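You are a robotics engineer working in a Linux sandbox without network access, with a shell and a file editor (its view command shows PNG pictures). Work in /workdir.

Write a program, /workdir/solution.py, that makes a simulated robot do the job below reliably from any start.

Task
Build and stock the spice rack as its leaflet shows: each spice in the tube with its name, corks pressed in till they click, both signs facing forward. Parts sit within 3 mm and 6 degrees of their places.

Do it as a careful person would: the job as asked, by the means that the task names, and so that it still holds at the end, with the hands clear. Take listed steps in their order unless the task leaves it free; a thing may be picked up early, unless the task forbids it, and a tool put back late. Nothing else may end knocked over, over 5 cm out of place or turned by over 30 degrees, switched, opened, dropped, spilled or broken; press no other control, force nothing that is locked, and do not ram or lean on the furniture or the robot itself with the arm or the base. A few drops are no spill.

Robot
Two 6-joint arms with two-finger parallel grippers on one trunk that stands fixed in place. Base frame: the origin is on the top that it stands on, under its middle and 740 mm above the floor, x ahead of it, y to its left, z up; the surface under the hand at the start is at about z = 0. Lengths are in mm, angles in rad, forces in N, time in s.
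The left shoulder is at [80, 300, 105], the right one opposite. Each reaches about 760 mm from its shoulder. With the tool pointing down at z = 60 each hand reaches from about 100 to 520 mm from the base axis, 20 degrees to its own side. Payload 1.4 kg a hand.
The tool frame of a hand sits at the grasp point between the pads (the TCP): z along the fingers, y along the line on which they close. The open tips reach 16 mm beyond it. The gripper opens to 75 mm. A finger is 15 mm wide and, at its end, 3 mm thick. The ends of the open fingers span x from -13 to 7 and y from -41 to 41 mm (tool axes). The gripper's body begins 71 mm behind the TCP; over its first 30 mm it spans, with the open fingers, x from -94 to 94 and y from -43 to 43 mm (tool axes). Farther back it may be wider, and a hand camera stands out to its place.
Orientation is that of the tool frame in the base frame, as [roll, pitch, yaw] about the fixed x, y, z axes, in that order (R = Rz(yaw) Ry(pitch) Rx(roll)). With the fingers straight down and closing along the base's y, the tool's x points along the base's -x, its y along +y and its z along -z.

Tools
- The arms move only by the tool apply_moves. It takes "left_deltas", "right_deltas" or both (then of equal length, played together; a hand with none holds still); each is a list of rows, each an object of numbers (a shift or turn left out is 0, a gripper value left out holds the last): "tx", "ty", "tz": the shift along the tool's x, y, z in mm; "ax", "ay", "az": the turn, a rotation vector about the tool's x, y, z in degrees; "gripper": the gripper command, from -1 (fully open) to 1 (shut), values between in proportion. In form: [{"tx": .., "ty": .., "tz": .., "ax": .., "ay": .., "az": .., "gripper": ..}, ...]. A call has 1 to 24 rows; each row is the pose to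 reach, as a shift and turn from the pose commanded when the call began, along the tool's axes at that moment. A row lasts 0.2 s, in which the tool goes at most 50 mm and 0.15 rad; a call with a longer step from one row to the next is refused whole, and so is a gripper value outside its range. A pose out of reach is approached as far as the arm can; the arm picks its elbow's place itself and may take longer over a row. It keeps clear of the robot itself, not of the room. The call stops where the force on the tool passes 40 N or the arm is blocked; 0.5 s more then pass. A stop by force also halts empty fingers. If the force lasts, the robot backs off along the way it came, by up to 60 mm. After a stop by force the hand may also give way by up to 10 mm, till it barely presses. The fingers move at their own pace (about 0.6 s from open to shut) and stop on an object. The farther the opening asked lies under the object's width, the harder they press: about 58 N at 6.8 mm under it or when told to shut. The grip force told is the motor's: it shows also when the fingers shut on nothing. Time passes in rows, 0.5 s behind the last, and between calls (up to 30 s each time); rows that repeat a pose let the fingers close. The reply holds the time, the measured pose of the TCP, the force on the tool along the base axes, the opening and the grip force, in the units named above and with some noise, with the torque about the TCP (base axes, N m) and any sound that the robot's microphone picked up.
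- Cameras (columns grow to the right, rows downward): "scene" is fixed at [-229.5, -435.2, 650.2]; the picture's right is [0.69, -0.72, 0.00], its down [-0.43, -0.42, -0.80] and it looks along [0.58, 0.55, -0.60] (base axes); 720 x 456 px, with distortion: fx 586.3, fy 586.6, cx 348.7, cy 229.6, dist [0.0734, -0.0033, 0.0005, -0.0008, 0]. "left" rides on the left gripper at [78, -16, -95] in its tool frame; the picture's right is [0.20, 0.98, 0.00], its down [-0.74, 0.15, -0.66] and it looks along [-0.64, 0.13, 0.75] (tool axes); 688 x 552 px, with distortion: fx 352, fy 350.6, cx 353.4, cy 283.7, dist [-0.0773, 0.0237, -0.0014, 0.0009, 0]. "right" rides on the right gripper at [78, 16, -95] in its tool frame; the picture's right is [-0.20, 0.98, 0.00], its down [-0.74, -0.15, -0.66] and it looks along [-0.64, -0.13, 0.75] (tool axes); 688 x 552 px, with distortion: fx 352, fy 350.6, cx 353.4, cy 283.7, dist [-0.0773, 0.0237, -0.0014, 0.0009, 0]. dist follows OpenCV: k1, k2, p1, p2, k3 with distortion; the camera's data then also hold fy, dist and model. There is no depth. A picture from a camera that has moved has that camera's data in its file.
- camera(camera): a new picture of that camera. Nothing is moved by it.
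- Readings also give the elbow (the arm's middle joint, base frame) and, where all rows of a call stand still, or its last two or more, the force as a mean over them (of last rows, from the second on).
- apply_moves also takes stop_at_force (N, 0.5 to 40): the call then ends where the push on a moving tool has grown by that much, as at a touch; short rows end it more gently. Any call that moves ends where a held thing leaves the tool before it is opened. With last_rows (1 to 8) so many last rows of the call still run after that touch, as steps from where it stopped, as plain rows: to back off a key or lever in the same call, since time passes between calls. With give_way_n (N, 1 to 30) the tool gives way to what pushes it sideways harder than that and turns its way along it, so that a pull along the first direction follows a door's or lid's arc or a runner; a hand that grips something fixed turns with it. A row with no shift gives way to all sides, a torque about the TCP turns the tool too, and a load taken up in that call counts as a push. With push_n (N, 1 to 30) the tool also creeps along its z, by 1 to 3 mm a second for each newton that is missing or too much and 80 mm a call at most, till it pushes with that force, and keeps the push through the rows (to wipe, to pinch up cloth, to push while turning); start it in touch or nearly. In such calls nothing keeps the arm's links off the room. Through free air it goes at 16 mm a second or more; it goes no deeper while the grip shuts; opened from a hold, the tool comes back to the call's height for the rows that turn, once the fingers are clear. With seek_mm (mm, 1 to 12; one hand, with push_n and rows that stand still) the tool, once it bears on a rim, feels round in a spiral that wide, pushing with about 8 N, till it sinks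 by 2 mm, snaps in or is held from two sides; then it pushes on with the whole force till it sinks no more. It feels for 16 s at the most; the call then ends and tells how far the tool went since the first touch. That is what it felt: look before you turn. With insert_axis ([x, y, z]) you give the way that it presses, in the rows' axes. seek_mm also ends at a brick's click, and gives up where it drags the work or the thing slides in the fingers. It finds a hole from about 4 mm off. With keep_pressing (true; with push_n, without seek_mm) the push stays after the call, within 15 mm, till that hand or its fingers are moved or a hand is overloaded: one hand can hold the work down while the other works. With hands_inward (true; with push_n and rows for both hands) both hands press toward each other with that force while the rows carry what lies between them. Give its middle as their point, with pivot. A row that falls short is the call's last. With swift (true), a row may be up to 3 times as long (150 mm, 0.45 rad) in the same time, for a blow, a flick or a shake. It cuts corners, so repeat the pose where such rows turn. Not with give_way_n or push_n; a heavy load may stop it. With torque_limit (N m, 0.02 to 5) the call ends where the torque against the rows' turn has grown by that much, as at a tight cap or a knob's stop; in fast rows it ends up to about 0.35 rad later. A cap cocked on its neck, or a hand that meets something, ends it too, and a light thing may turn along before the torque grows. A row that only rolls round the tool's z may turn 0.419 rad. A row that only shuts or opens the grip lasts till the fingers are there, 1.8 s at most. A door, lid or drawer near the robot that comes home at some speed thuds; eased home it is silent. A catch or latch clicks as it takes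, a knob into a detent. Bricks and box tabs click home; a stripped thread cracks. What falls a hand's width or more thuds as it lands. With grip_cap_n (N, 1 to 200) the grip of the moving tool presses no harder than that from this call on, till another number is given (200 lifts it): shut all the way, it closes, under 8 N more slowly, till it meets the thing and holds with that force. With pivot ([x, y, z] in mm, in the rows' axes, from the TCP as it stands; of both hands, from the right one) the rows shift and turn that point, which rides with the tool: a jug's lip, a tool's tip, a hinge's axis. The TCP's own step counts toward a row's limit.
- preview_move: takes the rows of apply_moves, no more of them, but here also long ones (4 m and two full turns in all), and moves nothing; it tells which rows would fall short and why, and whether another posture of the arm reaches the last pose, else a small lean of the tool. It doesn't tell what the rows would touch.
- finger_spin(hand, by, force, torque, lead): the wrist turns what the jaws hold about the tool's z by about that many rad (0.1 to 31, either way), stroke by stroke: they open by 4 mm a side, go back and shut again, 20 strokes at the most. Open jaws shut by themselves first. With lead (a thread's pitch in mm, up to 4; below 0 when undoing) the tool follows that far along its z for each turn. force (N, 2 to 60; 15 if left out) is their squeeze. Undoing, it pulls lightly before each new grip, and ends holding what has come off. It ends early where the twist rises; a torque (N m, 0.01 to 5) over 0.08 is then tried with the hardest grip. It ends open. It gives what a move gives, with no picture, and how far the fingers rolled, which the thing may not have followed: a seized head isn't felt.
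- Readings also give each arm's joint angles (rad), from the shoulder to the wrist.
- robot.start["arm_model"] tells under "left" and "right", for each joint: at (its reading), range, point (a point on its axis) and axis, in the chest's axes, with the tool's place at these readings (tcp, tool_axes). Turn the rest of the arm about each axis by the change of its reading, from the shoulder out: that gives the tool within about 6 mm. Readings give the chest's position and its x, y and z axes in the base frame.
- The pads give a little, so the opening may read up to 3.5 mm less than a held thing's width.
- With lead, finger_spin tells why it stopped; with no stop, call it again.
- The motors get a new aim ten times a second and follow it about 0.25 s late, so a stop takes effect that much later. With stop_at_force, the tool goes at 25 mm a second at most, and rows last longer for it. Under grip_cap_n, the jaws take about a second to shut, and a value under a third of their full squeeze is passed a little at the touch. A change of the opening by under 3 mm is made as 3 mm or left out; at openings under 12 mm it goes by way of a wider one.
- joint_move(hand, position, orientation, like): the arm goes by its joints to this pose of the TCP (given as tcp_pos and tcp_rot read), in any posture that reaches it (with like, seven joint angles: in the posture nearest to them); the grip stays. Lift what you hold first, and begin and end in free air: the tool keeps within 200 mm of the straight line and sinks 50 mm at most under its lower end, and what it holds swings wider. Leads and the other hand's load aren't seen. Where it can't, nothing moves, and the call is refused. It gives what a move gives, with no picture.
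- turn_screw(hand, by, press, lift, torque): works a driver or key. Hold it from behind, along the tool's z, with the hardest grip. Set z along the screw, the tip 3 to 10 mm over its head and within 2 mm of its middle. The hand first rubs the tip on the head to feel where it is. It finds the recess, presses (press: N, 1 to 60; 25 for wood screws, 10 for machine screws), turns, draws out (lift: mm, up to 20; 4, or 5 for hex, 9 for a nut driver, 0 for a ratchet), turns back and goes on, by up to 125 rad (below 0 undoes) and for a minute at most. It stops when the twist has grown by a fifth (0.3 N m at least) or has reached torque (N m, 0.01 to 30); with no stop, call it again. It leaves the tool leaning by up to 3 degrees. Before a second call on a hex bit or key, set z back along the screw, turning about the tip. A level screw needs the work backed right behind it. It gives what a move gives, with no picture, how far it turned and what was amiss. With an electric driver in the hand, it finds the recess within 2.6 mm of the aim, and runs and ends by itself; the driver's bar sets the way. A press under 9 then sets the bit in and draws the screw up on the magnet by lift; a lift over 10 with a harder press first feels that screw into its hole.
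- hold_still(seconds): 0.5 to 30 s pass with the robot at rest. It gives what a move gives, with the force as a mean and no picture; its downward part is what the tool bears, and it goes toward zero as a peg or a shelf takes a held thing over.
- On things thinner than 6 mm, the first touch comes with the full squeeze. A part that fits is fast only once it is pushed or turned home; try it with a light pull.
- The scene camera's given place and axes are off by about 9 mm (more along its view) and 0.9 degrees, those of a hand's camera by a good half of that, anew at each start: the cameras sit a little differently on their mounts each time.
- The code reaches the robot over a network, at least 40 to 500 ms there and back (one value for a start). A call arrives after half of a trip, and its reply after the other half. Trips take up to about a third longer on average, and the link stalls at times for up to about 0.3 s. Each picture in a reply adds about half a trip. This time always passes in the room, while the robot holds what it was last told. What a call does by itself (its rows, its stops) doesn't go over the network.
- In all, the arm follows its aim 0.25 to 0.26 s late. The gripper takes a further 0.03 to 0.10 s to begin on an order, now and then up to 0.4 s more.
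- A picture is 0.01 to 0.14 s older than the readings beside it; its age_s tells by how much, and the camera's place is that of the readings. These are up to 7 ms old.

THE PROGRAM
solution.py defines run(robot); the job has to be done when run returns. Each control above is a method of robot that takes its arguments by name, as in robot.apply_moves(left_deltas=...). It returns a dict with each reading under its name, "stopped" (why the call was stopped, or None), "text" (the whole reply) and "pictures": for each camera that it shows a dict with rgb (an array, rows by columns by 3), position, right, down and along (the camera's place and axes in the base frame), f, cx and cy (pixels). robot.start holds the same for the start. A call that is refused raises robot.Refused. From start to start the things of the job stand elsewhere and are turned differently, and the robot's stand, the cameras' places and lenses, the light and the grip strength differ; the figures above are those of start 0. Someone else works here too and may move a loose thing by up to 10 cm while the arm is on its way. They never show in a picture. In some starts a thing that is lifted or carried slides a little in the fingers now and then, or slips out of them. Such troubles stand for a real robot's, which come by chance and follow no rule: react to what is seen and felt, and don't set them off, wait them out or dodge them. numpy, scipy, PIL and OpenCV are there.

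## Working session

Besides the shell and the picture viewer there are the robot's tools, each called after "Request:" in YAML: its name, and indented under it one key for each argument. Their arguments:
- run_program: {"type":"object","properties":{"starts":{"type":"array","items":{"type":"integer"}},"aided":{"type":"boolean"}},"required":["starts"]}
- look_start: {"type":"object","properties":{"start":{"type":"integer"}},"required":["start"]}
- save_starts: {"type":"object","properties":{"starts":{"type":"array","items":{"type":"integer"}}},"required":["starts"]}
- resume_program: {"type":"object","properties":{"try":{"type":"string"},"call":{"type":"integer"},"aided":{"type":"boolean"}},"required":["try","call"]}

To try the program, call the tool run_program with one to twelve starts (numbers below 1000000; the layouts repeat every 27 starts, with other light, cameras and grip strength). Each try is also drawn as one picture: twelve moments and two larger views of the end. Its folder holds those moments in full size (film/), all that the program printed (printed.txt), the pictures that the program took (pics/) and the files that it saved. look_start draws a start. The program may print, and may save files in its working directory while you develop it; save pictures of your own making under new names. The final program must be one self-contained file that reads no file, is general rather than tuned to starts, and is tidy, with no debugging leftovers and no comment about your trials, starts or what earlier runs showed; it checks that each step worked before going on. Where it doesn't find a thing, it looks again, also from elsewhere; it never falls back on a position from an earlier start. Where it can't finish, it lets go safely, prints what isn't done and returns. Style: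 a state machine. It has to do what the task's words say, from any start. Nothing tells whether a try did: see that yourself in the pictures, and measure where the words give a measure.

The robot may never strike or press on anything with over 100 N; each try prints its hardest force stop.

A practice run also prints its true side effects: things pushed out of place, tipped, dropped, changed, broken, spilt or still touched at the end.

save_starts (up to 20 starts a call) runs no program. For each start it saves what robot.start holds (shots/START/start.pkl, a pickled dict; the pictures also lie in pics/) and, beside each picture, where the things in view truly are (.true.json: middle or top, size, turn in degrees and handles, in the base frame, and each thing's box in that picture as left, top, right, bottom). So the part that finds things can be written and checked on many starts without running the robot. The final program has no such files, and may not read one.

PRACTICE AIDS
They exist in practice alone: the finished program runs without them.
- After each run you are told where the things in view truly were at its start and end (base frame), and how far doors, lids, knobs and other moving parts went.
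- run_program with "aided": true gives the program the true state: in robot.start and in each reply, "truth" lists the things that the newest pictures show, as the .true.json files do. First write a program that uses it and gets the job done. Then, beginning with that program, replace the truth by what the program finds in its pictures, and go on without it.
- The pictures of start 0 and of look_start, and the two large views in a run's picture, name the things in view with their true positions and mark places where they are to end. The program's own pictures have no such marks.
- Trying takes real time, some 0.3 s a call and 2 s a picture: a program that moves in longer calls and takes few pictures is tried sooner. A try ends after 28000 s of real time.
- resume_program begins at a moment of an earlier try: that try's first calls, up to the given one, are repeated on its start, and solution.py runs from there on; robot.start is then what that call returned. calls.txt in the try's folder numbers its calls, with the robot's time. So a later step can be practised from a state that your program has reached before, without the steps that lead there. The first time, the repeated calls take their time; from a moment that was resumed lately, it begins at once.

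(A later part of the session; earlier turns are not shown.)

```bash
cd /workdir; cat lib/60_parts.py lib/65_find.py
```

```text
# ---------------------------------------------------------------------------------------------
# The parts of the job
# ---------------------------------------------------------------------------------------------

PAD = np.array([-2.0, 0.0, 2.0])


@dataclass(eq=False)
class Grip:
    """A way to hold a part: the tool's pose in the part's frame."""
    tool: np.ndarray
    width: float
    opening: float
    cost: float


def make_grips(point, heading, tilts, width, play, floor, best_tilt=20, cost=0.0):
    """Grips that lean about their closing line, with the fingers nowhere lower than floor."""
    grips = []
    for tilt in tilts:
        R = rot_z(heading * DEG) @ rot_y(math.pi - tilt * DEG)
        T = pose(R, point - R @ PAD)
        T[2, 3] += max(0.0, floor - apply(T, FINGER_PIECES[0])[:, 2].min())
        grips.append(Grip(T, width, min(OPEN, width + 2 * play), cost + abs(tilt - best_tilt) / 25))
    return grips


@dataclass(eq=False)
class Kind:
    shape: Shape
    grips: list
    turns: int
    entry: float
    push: float


def stick_kind(shape):
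    top = shape.height
    return Kind(shape, make_grips((top - 9) * Z, 0, range(0, 71, 7), 12, 11, top - 21), 24, 60, 0)


def header_grips():
    """Grips by the faces, from above or from a side, each with the fingers as far in as the palm allows."""
    grips = []
    for heading, tilt in itertools.product((0, 180), range(-60, 101, 10)):
        spots = grid([-30, -15, 0, 15, 30], [0], range(95, 165, 5))
        found = [(abs(p[0]), p[2], make_grips(p, heading, [tilt], 3, 9, 0, 0, abs(p[0]) / 15)[0]) for p in spots]
        palm = np.vstack(PALM_PIECES + CAMERA_PIECES + (prism((-66, -94, 6, 0, 0), (-67, -94, 6, 0, 0), 4),))
        found = [f for f in found if HEADER.distance(apply(f[2].tool, palm) * [1, 0, 1]).min() > 10]
        for off in (0, 15, 30):
            grips += [min((f for f in found if f[0] == off), key=lambda f: f[1])[2]] if any(f[0] == off for f in found) else []
    return grips


BASE_KIND = Kind(BASE, [], 1, 0, 0)
UPRIGHT_KIND = Kind(UPRIGHT, make_grips(48 * Z, 90, range(0, 50, 7), 12, 10, 20), 2, 11, 12)
RAIL_KIND = Kind(RAIL, make_grips(6 * Z, 0, range(-14, 43, 7), 48, 12, 2, 5), 2, 12, 14)
TUBE_KIND = Kind(TUBE, make_grips(91 * Z, 0, range(0, 71, 7), 28, 9, 78), 24, 74, 8)
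CORK_KIND = Kind(CORK, make_grips(17 * Z, 0, range(0, 50, 7), 30, 9, 9, 14), 24, 10, 25)
BARK_KIND, STALK_KIND = stick_kind(BARK), stick_kind(STALK)
HEADER_KIND = Kind(HEADER, header_grips(), 1, 14, 8)
PRICE_KIND = Kind(PRICE, make_grips(np.array([0, -5, 31]), 90, range(40, 61, 5), 60, 7.5, 18, 50), 1, 12, 8)


@dataclass(eq=False)
class Thing:
    name: str
    shape: Shape
    T: np.ndarray = None

    def middle(self):
        return apply(self.T, self.shape.middle)


class Part(Thing):
    def __init__(self, name, kind, seat=None):
        super().__init__(name, kind.shape)
        self.kind = kind
        self.seat = None if seat is None else pose(None, seat)
        self.fitted = False


def kit():
    """The parts in the order of the leaflet, each with its seat in the frame of the base."""
    parts = [Part(f"upright {n + 1}", UPRIGHT_KIND, (x, 0, 11)) for n, x in enumerate((-MORTISE_X, MORTISE_X))]
    parts.append(Part("rail", RAIL_KIND, (0, 0, 70)))
    parts += [Part(f"{colour} tube", TUBE_KIND, (x, 0, 8)) for colour, x in zip(("red", "blue", "green"), SOCKET_X)]
    spices = (("cinnamon", BARK_KIND), ("vanilla", STALK_KIND), ("lemongrass", STALK_KIND))
    parts += [Part(name, kind, (x, 0, 10)) for (name, kind), x in zip(spices, SOCKET_X)]
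    parts += [Part(f"cork {n + 1}", CORK_KIND, (x, 0, 103)) for n, x in enumerate(SOCKET_X)]
    return parts + [Part("header sign", HEADER_KIND, (0, SLOT_Y, 8)), Part("price sign", PRICE_KIND, (0, -SLOT_Y, 10))]


# ---------------------------------------------------------------------------------------------
# Finding things
# ---------------------------------------------------------------------------------------------


CELL = 2.5


class Overview:
    """What a set of pictures shows of a patch of the table, in level layers."""

    def __init__(self, pictures, low, high):
        self.pictures = pictures
        self.low = np.array(low, float)
        self.xy = np.stack(np.meshgrid(*(np.arange(a, b, CELL) for a, b in zip(low, high))), -1).astype(np.float32)
        self.soft = [cv2.GaussianBlur(p.rgb.astype(np.float32), (0, 0), 1.1) for p in pictures]
        self.layers = {}

    def views(self, z):
        """Each picture laid on the level at that height, with a weight for each cell."""
        points = self.points(z)
        for picture, soft in zip(self.pictures, self.soft):
            uv = picture.project(points).astype(np.float32)
            weight = picture.shows(uv) * np.clip(2.5 - norm(points - picture.T[:3, 3]) / 300, 0, 1)
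            if weight.any():
                yield cv2.remap(soft, uv, None, cv2.INTER_LINEAR), cv2.erode(weight.astype(np.float32), None)

    def edges(self, z):
        """For each orientation, how well the pictures agree on an edge at that height."""
        if z not in self.layers:
            total, count = np.zeros((ORIENTATIONS, *self.xy.shape[:2]), np.float32), 0.5
            for image, weight in self.views(z):
                total += edge_maps(image, 0.05) * weight
                count = count + weight
            self.layers[z] = np.stack([e - cv2.GaussianBlur(e, (0, 0), 3) for e in total / count])
        return self.layers[z]

    def points(self, z):
        return np.dstack([self.xy, np.full(self.xy.shape[:2], z, np.float32)])

    def likeness(self, z):
        """How alike the pictures' patterns are at that height."""
        total = squares = weights = pairs = 0
        for image, weight in self.views(z):
            pattern = cv2.log(image + 20)
            pattern -= cv2.GaussianBlur(pattern, (0, 0), 2)
            power = cv2.transform(pattern * pattern, np.ones((1, 3)))
            gain = weight / np.sqrt(cv2.GaussianBlur(power, (0, 0), 2) + 0.04 ** 2)
            total, squares = total + pattern * gain[..., None], squares + power * gain ** 2
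            weights, pairs = weights + weight, pairs + 2 * weights * weight
        return cv2.GaussianBlur(((total ** 2).sum(2) - squares) / (pairs + 6), (0, 0), 1.5)

    def heights(self):
        """The height of whatever stands on the table, where it is clear; elsewhere zero."""
        levels = np.arange(0, 151, 6, dtype=np.uint8)
        likeness = np.array([self.likeness(z) for z in levels])
        height = levels[likeness.argmax(0)]
        even = cv2.absdiff(height, cv2.medianBlur(height, 5)) <= 6
        patches, _ = ndimage.label(even & (height > 6) & (likeness.max(0) > np.maximum(0.27, likeness[0] + 0.1)))
        return height * ((patches > 0) & (np.bincount(patches.ravel())[patches] >= 30))

    def matches(self, edges, turns, count, known):
        """The best places for level edge samples that aren't taken by known things, as poses on the table."""
        edges = edges[np.abs(edges[:, 5]) < 0.4]
        edges = edges[::len(edges) // 150 + 1]
        reach = norm(edges[:, :2]).max()
        pad = int(reach / CELL) + 2
        heights = 3 * np.rint(edges[:, 2] / 3)
        layers = {z: np.pad(self.edges(z), ((0, 0), (pad, pad), (pad, pad))) for z in set(heights)}
        h, w = self.xy.shape[:2]
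        best, best_angle = np.zeros((h, w), np.float32), np.zeros((h, w))
        for angle in np.arange(0, 2 * math.pi / turns, 1.4 * CELL / reach):
            cells = np.rint(edges[:, :3] @ rot_z(angle).T / CELL).astype(int) + pad
            ks = np.rint((np.arctan2(edges[:, 4], edges[:, 3]) + angle) * ORIENTATIONS / math.pi).astype(int) % ORIENTATIONS
            score = np.zeros((h, w), np.float32)
            for (i, j, _), k, z in zip(cells, ks, heights):
                score += layers[z][k, j:j + h, i:i + w]
            best_angle[score > best] = angle
            best = np.maximum(best, score)
        peaks = np.argwhere(best == ndimage.maximum_filter(best, 9))
        for thing in known:
            peaks = peaks[thing.shape.distance(apply(inv(thing.T), self.points(5)[tuple(peaks.T)])) > 7]
        peaks = peaks[np.argsort(-best[tuple(peaks.T)])[:count]]
        self.scores = best[tuple(peaks.T)] / len(edges)
        return [pose(rot_z(best_angle[j, i]), (*self.xy[j, i], 0)) for j, i in peaks]


def best_views(pictures, shape, T, others, count=6):
    """The pictures that show most of a thing, and from nearest."""
    points = apply(T, shape.cloud[::len(shape.cloud) // 30 + 1])
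    near = [p for p in pictures if p.shows(p.project(points)).any()]
    worth = [in_sight(p, points, others).mean() ** 2 / norm(p.T[:3, 3] - points.mean(0)) for p in near]
    return [near[n] for n in np.argsort(worth)[::-1][:count] if worth[n] > 0.2 * max(worth)]


def tint_at(pictures, shape, T, others, points=None):
    """The median colour of a thing's skin, as the logarithms of green and of blue over red."""
    points = shape.skin if points is None else points
    colours = [np.ones((1, 3))]
    for p in pictures:
        near_side = apply(T, points[~shape.blocks(apply(inv(T), p.T[:3, 3]), points, -0.05)])
        colours.append(sample(p.smooth, p.project(near_side[in_sight(p, near_side, others)])))
    colour = np.log(np.vstack(colours) + 8)
    return np.median(colour[:, 1:] - colour[:, :1], 0)


def find_leaflets(points, known):
    """The leaflets that lean back behind the work, as slabs through the features of their print."""
    points = points[(points[:, 2] > 25) & (norm(points[:, :2]) < 1100)]
    for thing in known:
        points = points[thing.shape.distance(apply(inv(thing.T), points)) > 15]
    slabs = []
    while (plane := best_plane(points, unit([-1, 0, 0.6]), 17 * DEG, 1.5)) is not None:
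        off = np.abs(points @ plane[:3] - plane[3])
        on, points = points[off < 2.5], points[off > 4]
        side = unit(np.cross(Z, plane[:3]))
        frame = pose(np.c_[side, -plane[:3], np.cross(plane[:3], side)], X * plane[3] / plane[0])
        on = apply(inv(frame), on)
        on = on[np.argsort(on[:, 0])]
        for run in np.split(on, np.flatnonzero(np.diff(on[:, 0]) > 90) + 1):
            if len(run) >= 15 and np.ptp(run[:, 2]) > 60:
                slab = box(np.ptp(run[:, 0]) + 90, 12, 0, max(run[:, 2].max() + 50, 330), run[[0, -1], 0].mean(), 5)
                slabs.append(Thing("leaflet", Shape([slab], []), frame))
    return slabs
```

```bash
cd /workdir; cat lib/70_arm.py lib/80_plan.py
```

```text
# ---------------------------------------------------------------------------------------------
# An arm
# ---------------------------------------------------------------------------------------------

MOST_ROWS = 24
SHAKE = np.array([0.6, 1, -1, 0.7, -0.7, 0.6]) * DEG
ORIGIN = np.zeros(3)


class Trouble(Exception):
    """A step didn't work."""


def floats(values):
    return [float(v) for v in values]


class Arm:
    """Moves an arm to true poses. q holds its joint readings and aim the joint angles that it was last told."""

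    def __init__(self, robot, hand):
        self.robot, self.hand = robot, hand
        self.signs = np.array([-SIDE[hand], 1, 1, 1, -SIDE[hand], -SIDE[hand]])
        self.note(robot.start)
        self.aim = self.q
        self.bias = np.zeros(6)
        self.anchored = False
        self.calibration = Calibration(hand, inv(self.flange(self.q)) @ told_pose(robot.start["pictures"][hand]))

    def note(self, reply):
        self.q = inverse(self.hand, pose(Rotation.from_euler("xyz", reply[f"{self.hand}_tcp_rot"]).as_matrix(),
                                         reply[f"{self.hand}_tcp_pos"]))
        self.gap = reply[f"{self.hand}_finger_gap"]
        return reply

    def flange(self, q):
        return links(self.hand, q)[-1]

    @property
    def T(self):
        return self.calibration.tool(self.q)

    def angles(self, T):
        q = self.calibration.angles(T)
        if q is None:
            raise Trouble(f"a pose is out of the {self.hand} arm's reach")
        return q

    def anchor(self):
        """Tells the arm to stay where it is, so that its command is known exactly."""
        T = self.flange(self.q)
        like = np.insert(self.q * self.signs + [0, 0, 0, 0, math.pi / 2, 0], 2, 0)
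        aim = self.q
        try:
            reply = self.robot.joint_move(hand=self.hand, position=floats(T[:3, 3]), like=floats(like),
                                          orientation=floats(Rotation.from_matrix(T[:3, :3]).as_euler("xyz")))
        except self.robot.Refused:
            return
        self.note(reply)
        self.aim, self.anchored = aim, not reply["stopped"]

    def rows(self, aims):
        back = inv(self.flange(self.aim))
        return [dict(zip(("tx", "ty", "tz", "ax", "ay", "az"), floats(untwist(back @ self.flange(q)) / [1, 1, 1, DEG, DEG, DEG])))
                for q in aims]

    def play(self, aims, grip=None, **options):
        """Plays one row for each set of joint angles. Returns why it was stopped, or None."""
        for first in range(0, len(aims), MOST_ROWS):
            some = aims[first:first + MOST_ROWS]
            rows = self.rows(some)
            if grip is not None:
                rows[0]["gripper"] = float(grip)
            reply = self.note(self.robot.apply_moves(**{f"{self.hand}_deltas": rows}, **options))
            self.aim = some[-1]
            if reply["stopped"]:
                self.aim, self.anchored = self.q, False
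                return reply["stopped"]
        return None

    def follow(self, way, pace=1.0, **options):
        """Goes through joint angles, starting and ending gently."""
        way = np.array([self.aim, *way])
        fine = np.vstack([way[:1]] + [np.linspace(a, b, 9)[1:] for a, b in zip(way, way[1:])])
        steps = [untwist(inv(self.flange(a)) @ self.flange(b)) for a, b in zip(fine, fine[1:])]
        along = np.r_[0, np.cumsum([max(norm(s[:3]) / 45, norm(s[3:]) / 0.135, 1e-6) for s in steps])] / pace
        n = math.ceil(along[-1]) + 2
        speed = np.minimum(1, np.minimum(np.arange(n) + 1, n - np.arange(n)) / 3)
        marks = np.cumsum(speed) / speed.sum() * along[-1]
        return self.play(np.array([np.interp(marks, along, joint) for joint in fine.T]).T, **options)

    def line_to(self, T, count):
        """So many joint aims along the straight line to a pose."""
        here = self.calibration.tool(self.aim - self.bias)
        return np.array([self.angles(between(here, T, (k + 1) / count)) + self.bias for k in range(count)])

    def slide(self, T, pace=0.25, **options):
        return self.follow(self.line_to(T, 2 + int(norm(T[:3, 3] - self.T[:3, 3]) / 15)), pace, **options)

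    def ease(self, T, rows=8, shake=1.2, force=ORIGIN, point=ORIGIN):
        """Goes straight to a pose in so many rows, with a fading shake that frees the joints from their friction.

        With a force, the aims lie as far beyond the pose as makes a point on the tool press with that force.
        """
        aims = np.linspace(self.aim, self.angles(T) + self.bias + self.deflection(force, point), rows + 1)[1:]
        k = np.arange(MOST_ROWS)
        aims = aims[np.minimum(k, rows - 1)] + (shake * (-1) ** k * (1 - k / k[-1]))[:, None] * SHAKE
        return self.play(aims)

    def settle(self, T, point=ORIGIN, tolerance=0.5, tries=3):
        """Brings a point on the tool to where T has it, in free air, and learns the arm's bias on the way."""
        for _ in range(tries):
            stopped = self.ease(T)
            if stopped or norm((apply(T, point) - apply(self.T, point)) * [1, 1, 0.5]) < tolerance:
                return stopped
            self.bias = self.bias + 0.6 * (self.aim - self.q - self.bias)
            self.bias = np.clip(self.bias, -1.5 * DEG, 1.5 * DEG)
        return None

    def deflection(self, force, point):
        return force @ jacobian(self.hand, self.q, point) / STIFFNESS

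    def push(self, point=ORIGIN):
        """The force with which a point on the tool presses, from how far the joints are held back."""
        return np.linalg.lstsq((jacobian(self.hand, self.q, point) / STIFFNESS).T, self.aim - self.bias - self.q, rcond=None)[0]

    def open_to(self, gap, **options):
        return self.play([self.aim], grip=1 - 2 * gap / OPEN, **options)

    def picture(self):
        return Picture(self.robot.camera(camera=self.hand)["pictures"][self.hand], self.calibration, self.gap)

# ---------------------------------------------------------------------------------------------
# Planning
# ---------------------------------------------------------------------------------------------

ROOMY = 25.0
LINK_RADIUS = 38.0
HOVER = 7.0
APPROACH = 42.0


def fixtures():
    """The feet of the arms and the post between them."""
    feet = [Thing("arm foot", Shape([cylinder(90, 0, 150), box(72, 200, 0, 20)], []), pose(None, shoulder(hand) * [1, 1, 0]))
            for hand in SIDE]
    return feet + [Thing("post", Shape([cylinder(120, 0, 40), cylinder(80, 0, 400)], []), pose(None, -12 * X))]


def clearance(points, things, limit=ROOMY):
    """How near the points come to the things, up to a limit."""
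    low, high = points.min(0), points.max(0)
    for thing in things:
        middle = thing.middle()
        if norm(middle - np.clip(middle, low, high)) < thing.shape.radius + limit:
            limit = min(limit, thing.shape.distance(apply(inv(thing.T), points)).min())
    return limit


def arm_clearance(arm, q, gap, things, load=None):
    """How near the hand, the links behind it and its load come to the things."""
    T = arm.calibration.tool(q)
    points = hand_cloud(arm.hand, round(gap))
    points = apply(T, points if load is None else np.vstack([points, load]))
    joints = np.array([frame[:3, 3] for frame in links(arm.hand, q)[2:5]]) + arm.calibration.shift
    bones = np.vstack([np.linspace(joints[0], joints[1], 9), np.linspace(joints[1], joints[2], 3)])
    table = min(points[:, 2].min() + 5 * (points[:, 2].argmin() < 2 * len(FINGER_PIECES[0])), bones[:, 2].min() - LINK_RADIUS)
    return min(clearance(points, things), clearance(bones, things, ROOMY + LINK_RADIUS) - LINK_RADIUS, table)


def stroke_cost(arm, T, rise, gap, things):
    """How awkward it is for the hand to go straight between a pose and the one so much above it."""
    qs = [arm.calibration.angles(shifted(T, h * Z)) for h in np.linspace(0, rise, 2 + int(rise / 30))]
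    if any(q is None for q in qs):
        return math.inf
    room = min(min(joint_room(q), q[2] - 0.45) for q in qs) / DEG
    if room < 1.5:
        return math.inf
    cost = 3 * math.exp(-room / 3) + max(0.0, 1.0 - qs[0][2]) * 2
    clear = ROOMY
    for q in qs:
        clear = min(clear, arm_clearance(arm, q, gap, things))
        if clear < 1.5:
            return math.inf
    return cost + 8 * math.exp(-clear / 5)


def best_turn(arm, part, T, grip, rise, gap, things):
    """The cheapest of the poses of a part that look alike, and its cost."""
    poses = [T @ pose(rot_z(2 * math.pi * k / part.kind.turns)) for k in range(part.kind.turns)]
    costs = [stroke_cost(arm, P @ grip.tool, rise, gap, things) + 0.3 * twisting(arm, P @ grip.tool) for P in poses]
    return min(costs), poses[int(np.argmin(costs))]


def twisting(arm, T):
    q = arm.calibration.angles(T)
    return 0.0 if q is None else abs(q[4]) + abs(q[5])


@dataclass
class Plan:
    cost: float
    arm: Arm
    grip: Grip
    start: np.ndarray
    goal: np.ndarray


def release_height(part):
    """How far above its seat a part is let go."""
    return 0.0 if part.kind.push else 103 + 3 - (part.shape.height - 21)


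def plan_move(arms, part, goal, things):
    """The best arm and grip to take a part to a goal, or None."""
    best = None
    for arm, grip in sorted(itertools.product(arms, part.kind.grips), key=lambda pair: pair[1].cost):
        bound = best.cost if best else math.inf
        if grip.cost >= bound:
            break
        there, end = best_turn(arm, part, shifted(goal, release_height(part) * Z), grip, part.kind.entry + HOVER, grip.width + 10, things)
        if grip.cost + there < bound:
            here, start = best_turn(arm, part, part.T, grip, APPROACH, grip.opening, things)
            if grip.cost + there + here < bound:
                best = Plan(grip.cost + there + here, arm, grip, start, end)
    return best


def way_is_clear(arm, a, b, things, load, margins):
    """Whether the joints can go straight from a to b. Near its ends, the way may be as tight as they are."""
    ends = [arm.calibration.tool(q)[:3, 3] for q in (a, b)]
    n = math.ceil(np.abs(b - a) @ [450, 400, 400, 300, 300, 150] / 25)
    for share in sorted((np.arange(1, n) / n), key=lambda s: min(s, 1 - s) * (1 if round(s * n) % 3 == 0 else 100)):
        q = a + share * (b - a)
        p = arm.calibration.tool(q)[:3, 3]
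        need = min(ROOMY - 5, *(m - 2 + 0.15 * norm(p - end) for m, end in zip(margins, ends)))
        if arm_clearance(arm, q, arm.gap, things, load) < need:
            return False
    return True


def route(arm, goal, things, load=None):
    """Joint angles to go through, ending at the goal; or None."""
    def margin(q):
        return arm_clearance(arm, q, arm.gap, things, load)

    def clear(a, b):
        key = a.tobytes(), b.tobytes()
        if key not in known:
            known[key] = way_is_clear(arm, a, b, things, load, (margin(a), margin(b)))
        return known[key]

    def raised(q):
        """Postures over a posture, the least changed first."""
        T = arm.calibration.tool(q)
        out = rot_z(q[0]) @ X
        found = []
        for up, back, lean in grid([25, 60, 110, 170], [0, 40, 100], [0, 12, 25, 45]):
            via = arm.calibration.angles(pose(turn(np.cross(out, Z) * lean * DEG) @ T[:3, :3], T[:3, 3] + up * Z - back * out))
            if via is not None and joint_room(via) > 3 * DEG:
                found.append((up + back + 3 * lean, via))
        return [via for _, via in sorted(found, key=lambda f: f[0]) if margin(via) >= ROOMY - 5]

    known = {}
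    if clear(arm.q, goal):
        return [goal]
    firsts = [arm.q] + [q for q in raised(arm.q)[::2] if clear(arm.q, q)]
    lasts = [goal] + [q for q in raised(goal)[::2] if clear(q, goal)]
    for i, j in sorted(itertools.product(range(len(firsts)), range(len(lasts))), key=lambda ij: sum(ij) + max(ij)):
        if clear(firsts[i], lasts[j]):
            return [firsts[i]] * (i > 0) + [lasts[j]] * (j > 0) + [goal]
    return None
```

```bash
cd /workdir; cat src/head.py src/e3.py src/p3.py tools/mkexp.py tools/build.sh tools/py; cat tools/dev.py
```

```text
import pickle, base64, time, os
LOG=[]
class Rec:
    def __init__(s,r): s.r=r; s.start=r.start; s.Refused=r.Refused
    def __getattr__(s,n):
        def f(**k):
            o=getattr(s.r,n)(**k); LOG.append((n,k,o)); return o
        return f
def P(*a): print(*[np.round(x,1) if isinstance(x,(np.ndarray,float,np.floating)) else x for x in a])
def err(T,G): return np.r_[T[:3,3]-G[:3,3],np.degrees(turn_vector(T[:3,:3]@G[:3,:3].T))]
def tail(r): return ' '.join(l[:110] for l in r['text'].split('\n') if not l.startswith(('left_','right_','chest','t:')) and 'joints allow' not in l)
SHOTS=[];REC=[]
def shot(arm,tag,*sh):
    p=arm.picture();SHOTS.append((tag,p.rgb.copy()));return p
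def mark(p,shape,T,others,col):
    for u,v in p.project(apply(T,visible_edges(p,shape,T,others)[:,:3])): cv2.circle(SHOTS[-1][1],(int(u*16),int(v*16)),10,col,-1,cv2.LINE_AA,4)
def run(robot):
    robot=Rec(robot)
    try: job(robot)
    finally:
        pickle.dump(LOG,open('log.pkl','wb'));pickle.dump(REC,open('rec.pkl','wb'))
        for i,(t,im) in enumerate(SHOTS): cv2.imwrite('s%02d_%s.png'%(i,t.replace(' ','')),im[...,::-1])
def travel(arm,T,things,load=None):
    way=route(arm,arm.angles(T),things,load)
    if way is None: raise Trouble('no route')
    s=arm.follow([q+arm.bias for q in way],0.8)
    if s: P('travel',s)
def previews(robot):
    a=Arm(robot,'left');h='left';T=a.T;out=rot_z(a.q[0])@X
    a.slide(pose(turn(np.cross(out,Z)*20*DEG)@T[:3,:3],T[:3,3]+100*Z-40*out));a.anchor()
    rng=np.random.default_rng(0)
    while len(REC)<260:
        q=inverse(h,polar_pose(h,rng.uniform(-120,100),rng.uniform(50,230),rng.uniform(15,130),rng.uniform(-35,40),rng.uniform(-110,110),rng.uniform(-25,25)))
        if q is None or joint_room(q)<2*DEG: continue
        try: r=robot.preview_move(left_deltas=a.rows(np.linspace(a.aim,q,7)[1:]));REC.append((q,r['text']))
        except robot.Refused as e: REC.append((q,'REFUSED '+str(e)))
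    print(r.keys())
def job(robot):
    if 'start23' in os.getcwd(): return previews(robot)
    D=pickle.loads(base64.b64decode(DATA))
    key=min(D,key=lambda k:norm(D[k]['id']-robot.start['pictures']['scene']['position']));D=D[key]
    arms=[Arm(robot,h) for h in SIDE]
    for a in arms: a.calibration.__dict__.update(D[a.hand])
    parts=kit();base=Part('base',BASE_KIND);base.T=D['base']
    for p,T in zip(parts,D['parts']): p.T=T
    fixed=fixtures()+[Thing('card stand',CARD_STAND,D['stands'][0]),Thing('filling stand',FILLING_STAND,D['stands'][1])]+[Thing('leaflet',Shape([Solid(c,h,False)],[]),T) for c,h,T in D['leaf']]+[base]
    for a in arms:
        T=a.T;out=rot_z(a.q[0])@X
        a.slide(pose(turn(np.cross(out,Z)*20*DEG)@T[:3,:3],T[:3,3]+100*Z-40*out),.6);a.anchor()
        a.follow([a.angles(polar_pose(a.hand,50*SIDE[a.hand],220,260,35))])
    last=None
    for part in parts:
        if part.name not in TODO: continue
        oth=fixed+[q for q in parts if q is not part]
        plan=plan_move(arms,part,base.T@part.seat,oth)
        if plan is None: P(part.name,'NO PLAN');continue
        arm,g=plan.arm,plan.grip;P('==',part.name,arm.hand,round(math.degrees(math.acos(-g.tool[2,2]))),len(LOG))
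        if last and last is not arm: travel(last,polar_pose(last.hand,50*SIDE[last.hand],220,260,35),oth+[part])
        last=arm;sym=inv(base.T@part.seat)@plan.goal
        arm.open_to(g.opening);travel(arm,shifted(plan.start@g.tool,APPROACH*Z),oth+[part])
        p=shot(arm,part.name+' pre')
        T,f=locate([p],part.shape,plan.start,np.array([3,3,.7,.7*DEG,.7*DEG,0 if part.shape.round else 1.5*DEG]),oth,(8,4));mark(p,part.shape,T,oth,(0,255,0))
        G=T@g.tool;arm.slide(shifted(G,APPROACH*Z));arm.slide(shifted(G,3*Z));arm.settle(G,tolerance=1.0)
        cap=10 if part.kind is PRICE_KIND else 200
        arm.open_to(0,grip_cap_n=cap);arm.play([arm.aim]*2);held=inv(arm.T)@T;gap=arm.gap
        held[1,3]-=(held@g.tool)[1,3]
        s=arm.slide(shifted(G,APPROACH*Z),.15)
        if s or arm.gap<g.width-4: P('lift',s,arm.gap);return
        p=shot(arm,part.name+' lift');tool=p.T@inv(arm.calibration.mount);hs=np.array([2.5,.6,2.5,.7*DEG,3*DEG,.7*DEG])
        T,f1=locate([p],part.shape,tool@held,hs,[],(6,3),tool);mark(p,part.shape,T,[],(0,255,0));P('seen',round(f.support,2),'gap',gap,'in hand',round(f1.support,2),err(inv(tool)@T,held));held=inv(tool)@T
        goal=base.T@part.seat@sym;hover=shifted(goal,(part.kind.entry+HOVER)*Z)
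        travel(arm,hover@inv(held),oth,apply(held,part.shape.cloud))
        def look(tag):
            nonlocal held,goal
            p=shot(arm,part.name+' '+tag);tool=p.T@inv(arm.calibration.mount)
            T,f=locate([p],part.shape,tool@held,hs,[],(6,3),tool);mark(p,part.shape,T,[],(0,255,0));d=err(inv(tool)@T,held);held=inv(tool)@T;part.T=T
            B,f2=locate([p],BASE,base.T,np.array([2,2,1,.3*DEG,.3*DEG,.5*DEG]),parts,(6,3));mark(p,BASE,B,parts,(0,255,255));goal=B@part.seat@sym
            P(' ',tag,round(f.support,2),d,'base',round(f2.support,2),'off',np.r_[(inv(B)@T)[:3,3]-part.seat[:3,3],err(inv(B)@T,part.seat@sym)[3:]]);base.T=B
        look('hover');e=part.kind.entry;tip=held[:3,3]
        if part.kind.push:
            for k in range(4):
                arm.settle(shifted(goal,(e+3)*Z)@inv(held),tip);a=err(arm.T@held,goal)[:3]
                arm.ease(shifted(goal,(e-5)*Z)@inv(held),16);b=err(arm.T@held,goal)[:3];P('  try',a,b,'F',arm.push(tip))
                if b[2]<e-2.5: break
                look('stuck')
            else: return
            if part.kind is TUBE_KIND:
                arm.slide(shifted(goal,19*Z)@inv(held),.1);arm.ease(shifted(goal,9*Z)@inv(held),16);P('  socket',err(arm.T@held,goal)[:3],arm.push(tip))
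            arm.ease(shifted(goal,-2*Z)@inv(held),12);P('  down',err(arm.T@held,goal)[:3],arm.push(tip))
            for F in (6,12,20,28):
                if F>part.kind.push+4: break
                G=arm.T;arm.ease(G,10,.6,-F*Z,tip);P('  press',F,err(arm.T@held,goal),arm.push(tip),tail(LOG[-1][2]))
            arm.ease(arm.T,8,.6);look('seated')
        else:
            arm.settle(shifted(goal,(e+3)*Z)@inv(held),tip);s=arm.slide(goal@inv(held),.15);P('down',err(arm.T@held,goal),s)
        arm.open_to(min(OPEN,g.width+12));t=tail(LOG[-1][2]);part.T=base.T@part.seat
        arm.slide(shifted(arm.T,(APPROACH if part.kind is not PRICE_KIND else 20)*Z),.15)
        p=shot(arm,part.name+' after');T,f=locate([p],part.shape,part.T,np.array([1.5,1.5,3,1*DEG,1*DEG,0]),[base]+[q for q in parts if q is not part],(6,3));mark(p,part.shape,T,[],(0,255,0));P('  after',round(f.support,2),err(T,part.T),t)
SURVEY = {
 'left': [(85, 280, 200, 20, -90, 35), (80, 260, 200, 15, 10, 20), (45, 330, 210, 15, 80, 15), (25, 240, 200, 15, 0, 0), (45, 220, 240, 30, -100, 10), (10, 310, 240, 25, -110, 25), (-5, 300, 210, 15, -40, 15), (-5, 200, 210, 18, 20, -15), (-30, 220, 200, 15, -20, 0), (-25, 320, 210, 25, -110, 35), (-45, 240, 220, 25, -110, 15), (-55, 260, 200, 15, -10, 10), (-40, 340, 200, 20, 40, -15), (-65, 170, 240, 35, 110, 0)],
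 'right': [(-5, 240, 200, 15, -90, -5), (5, 300, 210, 15, -30, 15), (10, 210, 200, 15, 20, -15), (35, 220, 200, 15, -10, 0), (30, 230, 220, 30, 90, -25), (40, 330, 220, 25, 110, -35), (60, 270, 220, 35, 110, -35), (55, 260, 200, 15, 10, -10), (45, 340, 200, 20, -40, 15), (65, 170, 240, 35, -110, 0)]}
def tcp(r,h): return pose(Rotation.from_euler('xyz',r[h+'_tcp_rot']).as_matrix(), r[h+'_tcp_pos'])
def row(T0,T):
    D=np.linalg.inv(T0)@T; v=Rotation.from_matrix(D[:3,:3]).as_rotvec(degrees=True)
    return dict(zip(['tx','ty','tz','ax','ay','az'],map(float,[*D[:3,3],*v])))
def run(robot):
    keep('start', robot.start)
    rows={}
    for h in SIDE:
        T0=tcp(robot.start,h); w=T0[:2,3]-[60,300*SIDE[h]]; az=math.atan2(w[1],w[0]); out=np.array([math.cos(az),math.sin(az),0])
        rows[h+'_deltas']=[row(T0,pose(Rotation.from_rotvec(np.cross(out,[0,0,1])*math.radians(t)).as_matrix()@T0[:3,:3],T0[:3,3]+[0,0,z]-out*b)) for z,t,b in [(20,1,0),(45,6,0),(70,12,8),(95,18,25),(110,22,45)]]
    r=keep('mv',robot.apply_moves(**rows))
    if 'out of reach' in r['text'] or r['stopped']: print(r['text'])
    for h in SIDE: jm(robot,h,polar(h,25*SIDE[h],250,300,65))
    for g in [-1,0,0.8]:
        r=keep('grip',robot.apply_moves(left_deltas=[{'gripper':g}],right_deltas=[{'gripper':g}])); cam(robot,'left'); cam(robot,'right')
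    jm(robot,'right',polar('right',-50,220,260,35))
    for i,p in enumerate(SURVEY['left']):
        jm(robot,'left',polar('left',*p)); cam(robot,'left')
        if i in (0,13): cam(robot,'scene')
    jm(robot,'left',polar('left',50,220,260,35)); cam(robot,'scene')
    for p in SURVEY['right']:
        jm(robot,'right',polar('right',*p)); cam(robot,'right')
    pickle.dump(LOG, open('log.pkl', 'wb'))
from dev import *
import base64
D={}
for s in map(int,sys.argv[3:]):
    run=f'006_start{s}';cal,b=calibrated(run);arms,base,parts,fixed=layout(s)
    # truth in the calibrated frame
    T=base.T;sp=np.array([4,4,.1,.01*DEG,.01*DEG,1*DEG]);T2,f=locate(b.pictures,BASE,T,sp,[],(8,4));off=T2[:3,3]-T[:3,3]
    D[s]={'id':FakeRobot(s).start['pictures']['scene']['position'],'base':T2,'parts':[shifted(p.T,off) for p in parts],'stands':[shifted(t.T,off) for t in fixed if 'stand' in t.name],
      'leaf':[(t.shape.solids[0].centre,t.shape.solids[0].half,t.T) for t in fixed if t.name=='leaflet'],**{h:cal[h].__dict__ for h in SIDE}}
open('/workdir/solution.py','w').write(open('/workdir/tools/lib_all.py').read()+'\nDATA=%r\nTODO=%r\n'%(base64.b64encode(pickle.dumps(D)),sys.argv[2].split(','))+open('/workdir/src/head.py').read()+open(sys.argv[1]).read())
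#!/bin/bash
cd /workdir; cat lib/*.py > tools/lib_all.py; [ "$1" = sol ] && cp tools/lib_all.py solution.py; true
#!/bin/bash
/workdir/tools/build.sh; OMP_NUM_THREADS=1 OPENBLAS_NUM_THREADS=1 PYTHONDONTWRITEBYTECODE=1 PYTHONPATH=$PYTHONPATH:/workdir/tools exec python "$@"
import sys,pickle,glob,time,warnings,os
sys.path.insert(0,'/workdir/tools')
from lib_all import *
import lib_all
from PIL import Image
from mont import mont
np.set_printoptions(precision=2,suppress=True,linewidth=170)
def load(run): return pickle.load(open(f'/workdir/runs/{run}/log.pkl','rb'))
def tcp(r,h): return pose(Rotation.from_euler('xyz',r[h+'_tcp_rot']).as_matrix(), r[h+'_tcp_pos'])
def shots(run):
    out=[];last=None
    for tag,r in load(run):
        if 'left_tcp_pos' in r: last=r
        for c,p in r['pictures'].items(): out.append((c,p,last,r))
    return out
def truth(run):
    d={}
    for tag,r in load(run):
        for t in r.get('truth',[]) or []: d[(t['name'],tuple(t['centre']))]=t
    return list(d.values())
RUNS=sorted((r.split('/')[-1] for r in glob.glob('/workdir/runs/006_*')),key=lambda r:int(r.split('start')[1]))
def calibrated(run,verbose=False):
    S=shots(run);cal={}
    f=f'/workdir/runs/{run}/cal.pkl'
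    if os.path.exists(f) and not verbose:
        cal,b,Ts=pickle.load(open(f,'rb'))
        b.pictures=[Picture(s[1],cal[s[0]],s[2][s[0]+'_finger_gap']) for s in S[9:] if s[0]!='scene']
        for p,T in zip(b.pictures,Ts): p.T=T
        return cal,b
    for h in SIDE:
        M=[untwist(inv(tcp(s[2],h))@told_pose(s[1])) for s in S if s[0]==h];cal[h]=Calibration(h,twist(np.mean(M,0)))
        t=time.time();sup=fit_mount(cal[h],[Picture(s[1],cal[h],s[2][h+'_finger_gap']) for s in S[3:9] if s[0]==h])
        if verbose>1: print(run,h,'%.2f %.1fs'%(sup,time.time()-t),untwist(inv(cal[h].told_mount)@cal[h].mount)*[1,1,1,57.3,57.3,57.3])
    P=[Picture(s[1],cal[s[0]],s[2][s[0]+'_finger_gap']) for s in S[9:] if s[0]!='scene']
    t=time.time();b=Bundle(P);t1=time.time();b.solve((30,20,10,6,3,2,1,.7));b.mark_table();b.solve((3,1.5,.7))
    from types import SimpleNamespace as NS
    flats=[]
    for name,shape in (('rack base',BASE),('top rail',RAIL)):
        T=true_pose([t for t in things(run) if t['name']==name][0]);sp=np.array([5,5,3,.5*DEG,.5*DEG,1*DEG])
        V=[view_of(p,shape,T,sp) for p in P];V=[v for v in V if len(v[1])>100];x=search_edges(V,6,(8,4,4),200)*sp
        flats.append(NS(shape=shape,T=slid(T,x[[0,1,5]])))
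    b.solve((3,3,2,2,1.5,1,1,.7,.7,.7),flats)
    if verbose:
        pts=b.points[b.sure()];tb=pts[(abs(pts[:,2])<7)&(pts[:,1]>330)]
        print('  %.1f+%.1fs'%(t1-t,time.time()-t1),len(b.points),len(pts),'inl %.2f'%(b.miss<1).mean(),'min/pic',np.sort(np.bincount(b.seen_in,b.miss<1))[:3],'nudge %.2f'%b.x[30:].std(),'table',len(tb),np.percentile(tb[:,2],[25,50,75]) if len(tb) else 0)
        for k in (0,1): print('    ',(b.x[15*k:15*k+15]*ARM_SPREAD*([57.3]*6+[1]*6+[57.3]*3)).round(1))
    b.pictures=None;pickle.dump((cal,b,[p.T for p in P]),open(f,'wb'));b.pictures=P
    return cal,b
LAY=pickle.load(open('/workdir/view/layouts.pkl','rb'))
def things(run):
    d={}
    for t in LAY[int(run.split('start')[1])%27]+truth(run):
        if 'size' in t: d[(t['name'],tuple(t['centre']))]=t
    return list(d.values())
def virtual(p,c,size,n=400):
    z=unit(c-p.T[:3,3]);x=unit(np.cross(z,Z));y=np.cross(z,x)
    g=np.linspace(-size,size,n);P=c+g[None,:,None]*x+g[:,None,None]*y
    uv=p.project(P).astype(np.float32);im=cv2.remap(p.rgb,uv[...,0],uv[...,1],cv2.INTER_CUBIC)
    def to(Q):
        d=Q-p.T[:3,3];d=d/(d@z)[...,None]*norm(c-p.T[:3,3]);return np.stack([d@x,d@y],-1)/size*(n-1)/2+(n-1)/2
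    return im,to
def true_pose(t):
    return pose(rot_z(t['yaw']*DEG),[t['centre'][0],t['centre'][1],t['foot_top_z'][0]])
def view_of(p,shape,T,spread):
    e=shape.outline(apply(inv(T),p.T[:3,3]));e=e[p.shows(p.project(apply(T,e[:,:3])))]
    C=inv(p.T)@T
    return p,e,lambda x:C@twist(x*spread)
def draw(im,uv,col=(0,255,0),k=1):
    for u,v in uv: cv2.circle(im,(int(round(((u+.5)*k-.5)*16)),int(round(((v+.5)*k-.5)*16))),12,col,-1,cv2.LINE_AA,4)
def ang(r,h='left'):
    q=np.array(r[h+'_joint angles']);sg=-SIDE[h];return np.array([sg*q[0],q[1],q[3],q[4],sg*(q[5]-math.pi/2),sg*q[6]])
def rectify(p,F,ext,res):
    xs=np.arange(ext[0],ext[1],res);ys=np.arange(ext[3],ext[2],-res);P=apply(F,np.stack([*np.meshgrid(xs,ys),np.zeros((len(ys),len(xs)))],-1))
    uv=p.project(P).astype(np.float32);im=cv2.remap(p.rgb,uv[...,0],uv[...,1],cv2.INTER_CUBIC).astype(np.float32);im[~p.shows(uv)]=np.nan;return im
def ruled(im,ext,res,step=10):
    im=np.nan_to_num(im).astype(np.uint8).copy()
    for x in np.arange(np.ceil(ext[0]/step)*step,ext[1],step):
        u=int(round((x-ext[0])/res));cv2.putText(im,'%d'%x,(u-8,12),0,0.35,(0,0,255))
        for y in np.arange(np.ceil(ext[2]/step)*step,ext[3],step):
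            v=int(round((ext[3]-y)/res));cv2.circle(im,(u,v),1,(0,255,255),-1)
            if x<ext[0]+step: cv2.putText(im,'%d'%y,(2,v+3),0,0.35,(0,0,255))
    return Image.fromarray(im)
warnings.simplefilter('ignore')
from types import SimpleNamespace as NS
NAMES={'rack upright':'upright','top rail':'rail','red-labelled tube':'red tube','blue-labelled tube':'blue tube','green-labelled tube':'green tube','long cinnamon bark':'cinnamon','vanilla pod bundle':'vanilla','lemongrass stalk':'lemongrass','cork stopper':'cork','header sign':'header sign','price sign':'price sign'}
def world_from_truth(th):
    parts=kit();base=Part('base',BASE_KIND)
    for t in th:
        if t['name']=='rack base': base.T=true_pose(t)
        for p in parts:
            if p.T is None and t['name'] in NAMES and p.name.startswith(NAMES[t['name']]): p.T=true_pose(t);break
    P={p.name:p for p in parts};st=[]
    st.append(Thing('card stand',CARD_STAND,P['header sign'].T@pose(None,(0,-69,-5))))
    for n,y in (('vanilla',0),('cinnamon',-90)):
        if P[n].T is not None: st.append(Thing('filling stand',FILLING_STAND,P[n].T@pose(None,(-30,y,-5))));break
    return base,parts,st
class FakeRobot:
    def __init__(self,s): self.start=pickle.load(open(f'/workdir/shots/{s}/start.pkl','rb'))
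def leaflets_for(s):
    run=f'006_start{s}'
    if run in RUNS:
        cal,b=calibrated(run);base,parts,st=world_from_truth(things(run));return find_leaflets(b.points[b.sure()],[t for t in [base]+parts+st if t.T is not None])
    base=[t for t in LAY[s] if t['name']=='rack base'][0]
    R=np.c_[-Y,[.866,0,-.5],[.5,0,.866]]
    return [Thing('leaflet',Shape([box(1400,12,0,330,0,5)],[]),pose(R,[max(base['centre'][0]+95,480),100,0]))]
def why(arm,T,rise,gap,things):
    qs=[arm.calibration.angles(shifted(T,h*Z)) for h in np.linspace(0,rise,2+int(rise/30))]
    if any(q is None for q in qs): return 'reach'
    r=np.min([np.minimum(q-JOINT_LOW,JOINT_HIGH-q) for q in qs],0)/DEG
    if r.min()<1.5: return 'j%d:%d'%(r.argmin()+1,r.min())
    if min(q[2] for q in qs)<.48: return 'stretch'
    c=[(min(arm_clearance(arm,q,gap,[t]) for q in qs),t.name[:6]) for t in things];return '%s:%.0f'%min(c)[::-1]
def layout(s):
    rb=FakeRobot(s);arms=[Arm(rb,h) for h in SIDE];base,parts,st=world_from_truth(things(f'006_start{s}') if f'006_start{s}' in RUNS else LAY[s])
    if base.T[1,0]>0: base.T=base.T@pose(rot_z(math.pi))
    return arms,base,parts,fixtures()+st+leaflets_for(s)+[base]
def diag(s,name):
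    arms,base,parts,fixed=layout(s)
    for p in parts:
        if p.name==name: break
        p.T=base.T@p.seat
    oth=fixed+[q for q in parts if q is not p and q.T is not None];print(s,name,p.T[:3,3],'->',(base.T@p.seat)[:3,3])
    for a in arms:
        for lab,T,rise,gapf in (('pick',p.T,APPROACH,lambda g:g.opening),('place',shifted(base.T@p.seat,release_height(p)*Z),p.kind.entry+HOVER,lambda g:g.width+10)):
            o=[]
            for g in p.kind.grips:
                w=[why(a,T@pose(rot_z(2*math.pi*k/p.kind.turns))@g.tool,rise,gapf(g),oth) for k in range(p.kind.turns)]
                w=[x for x in w if x[0]!='j' and x!='reach'] or w
                o.append('%d=%s'%(round(math.degrees(math.acos(-g.tool[2,2]))),'/'.join(w[:3])))
            print('  ',a.hand,lab,' '.join(o))
```

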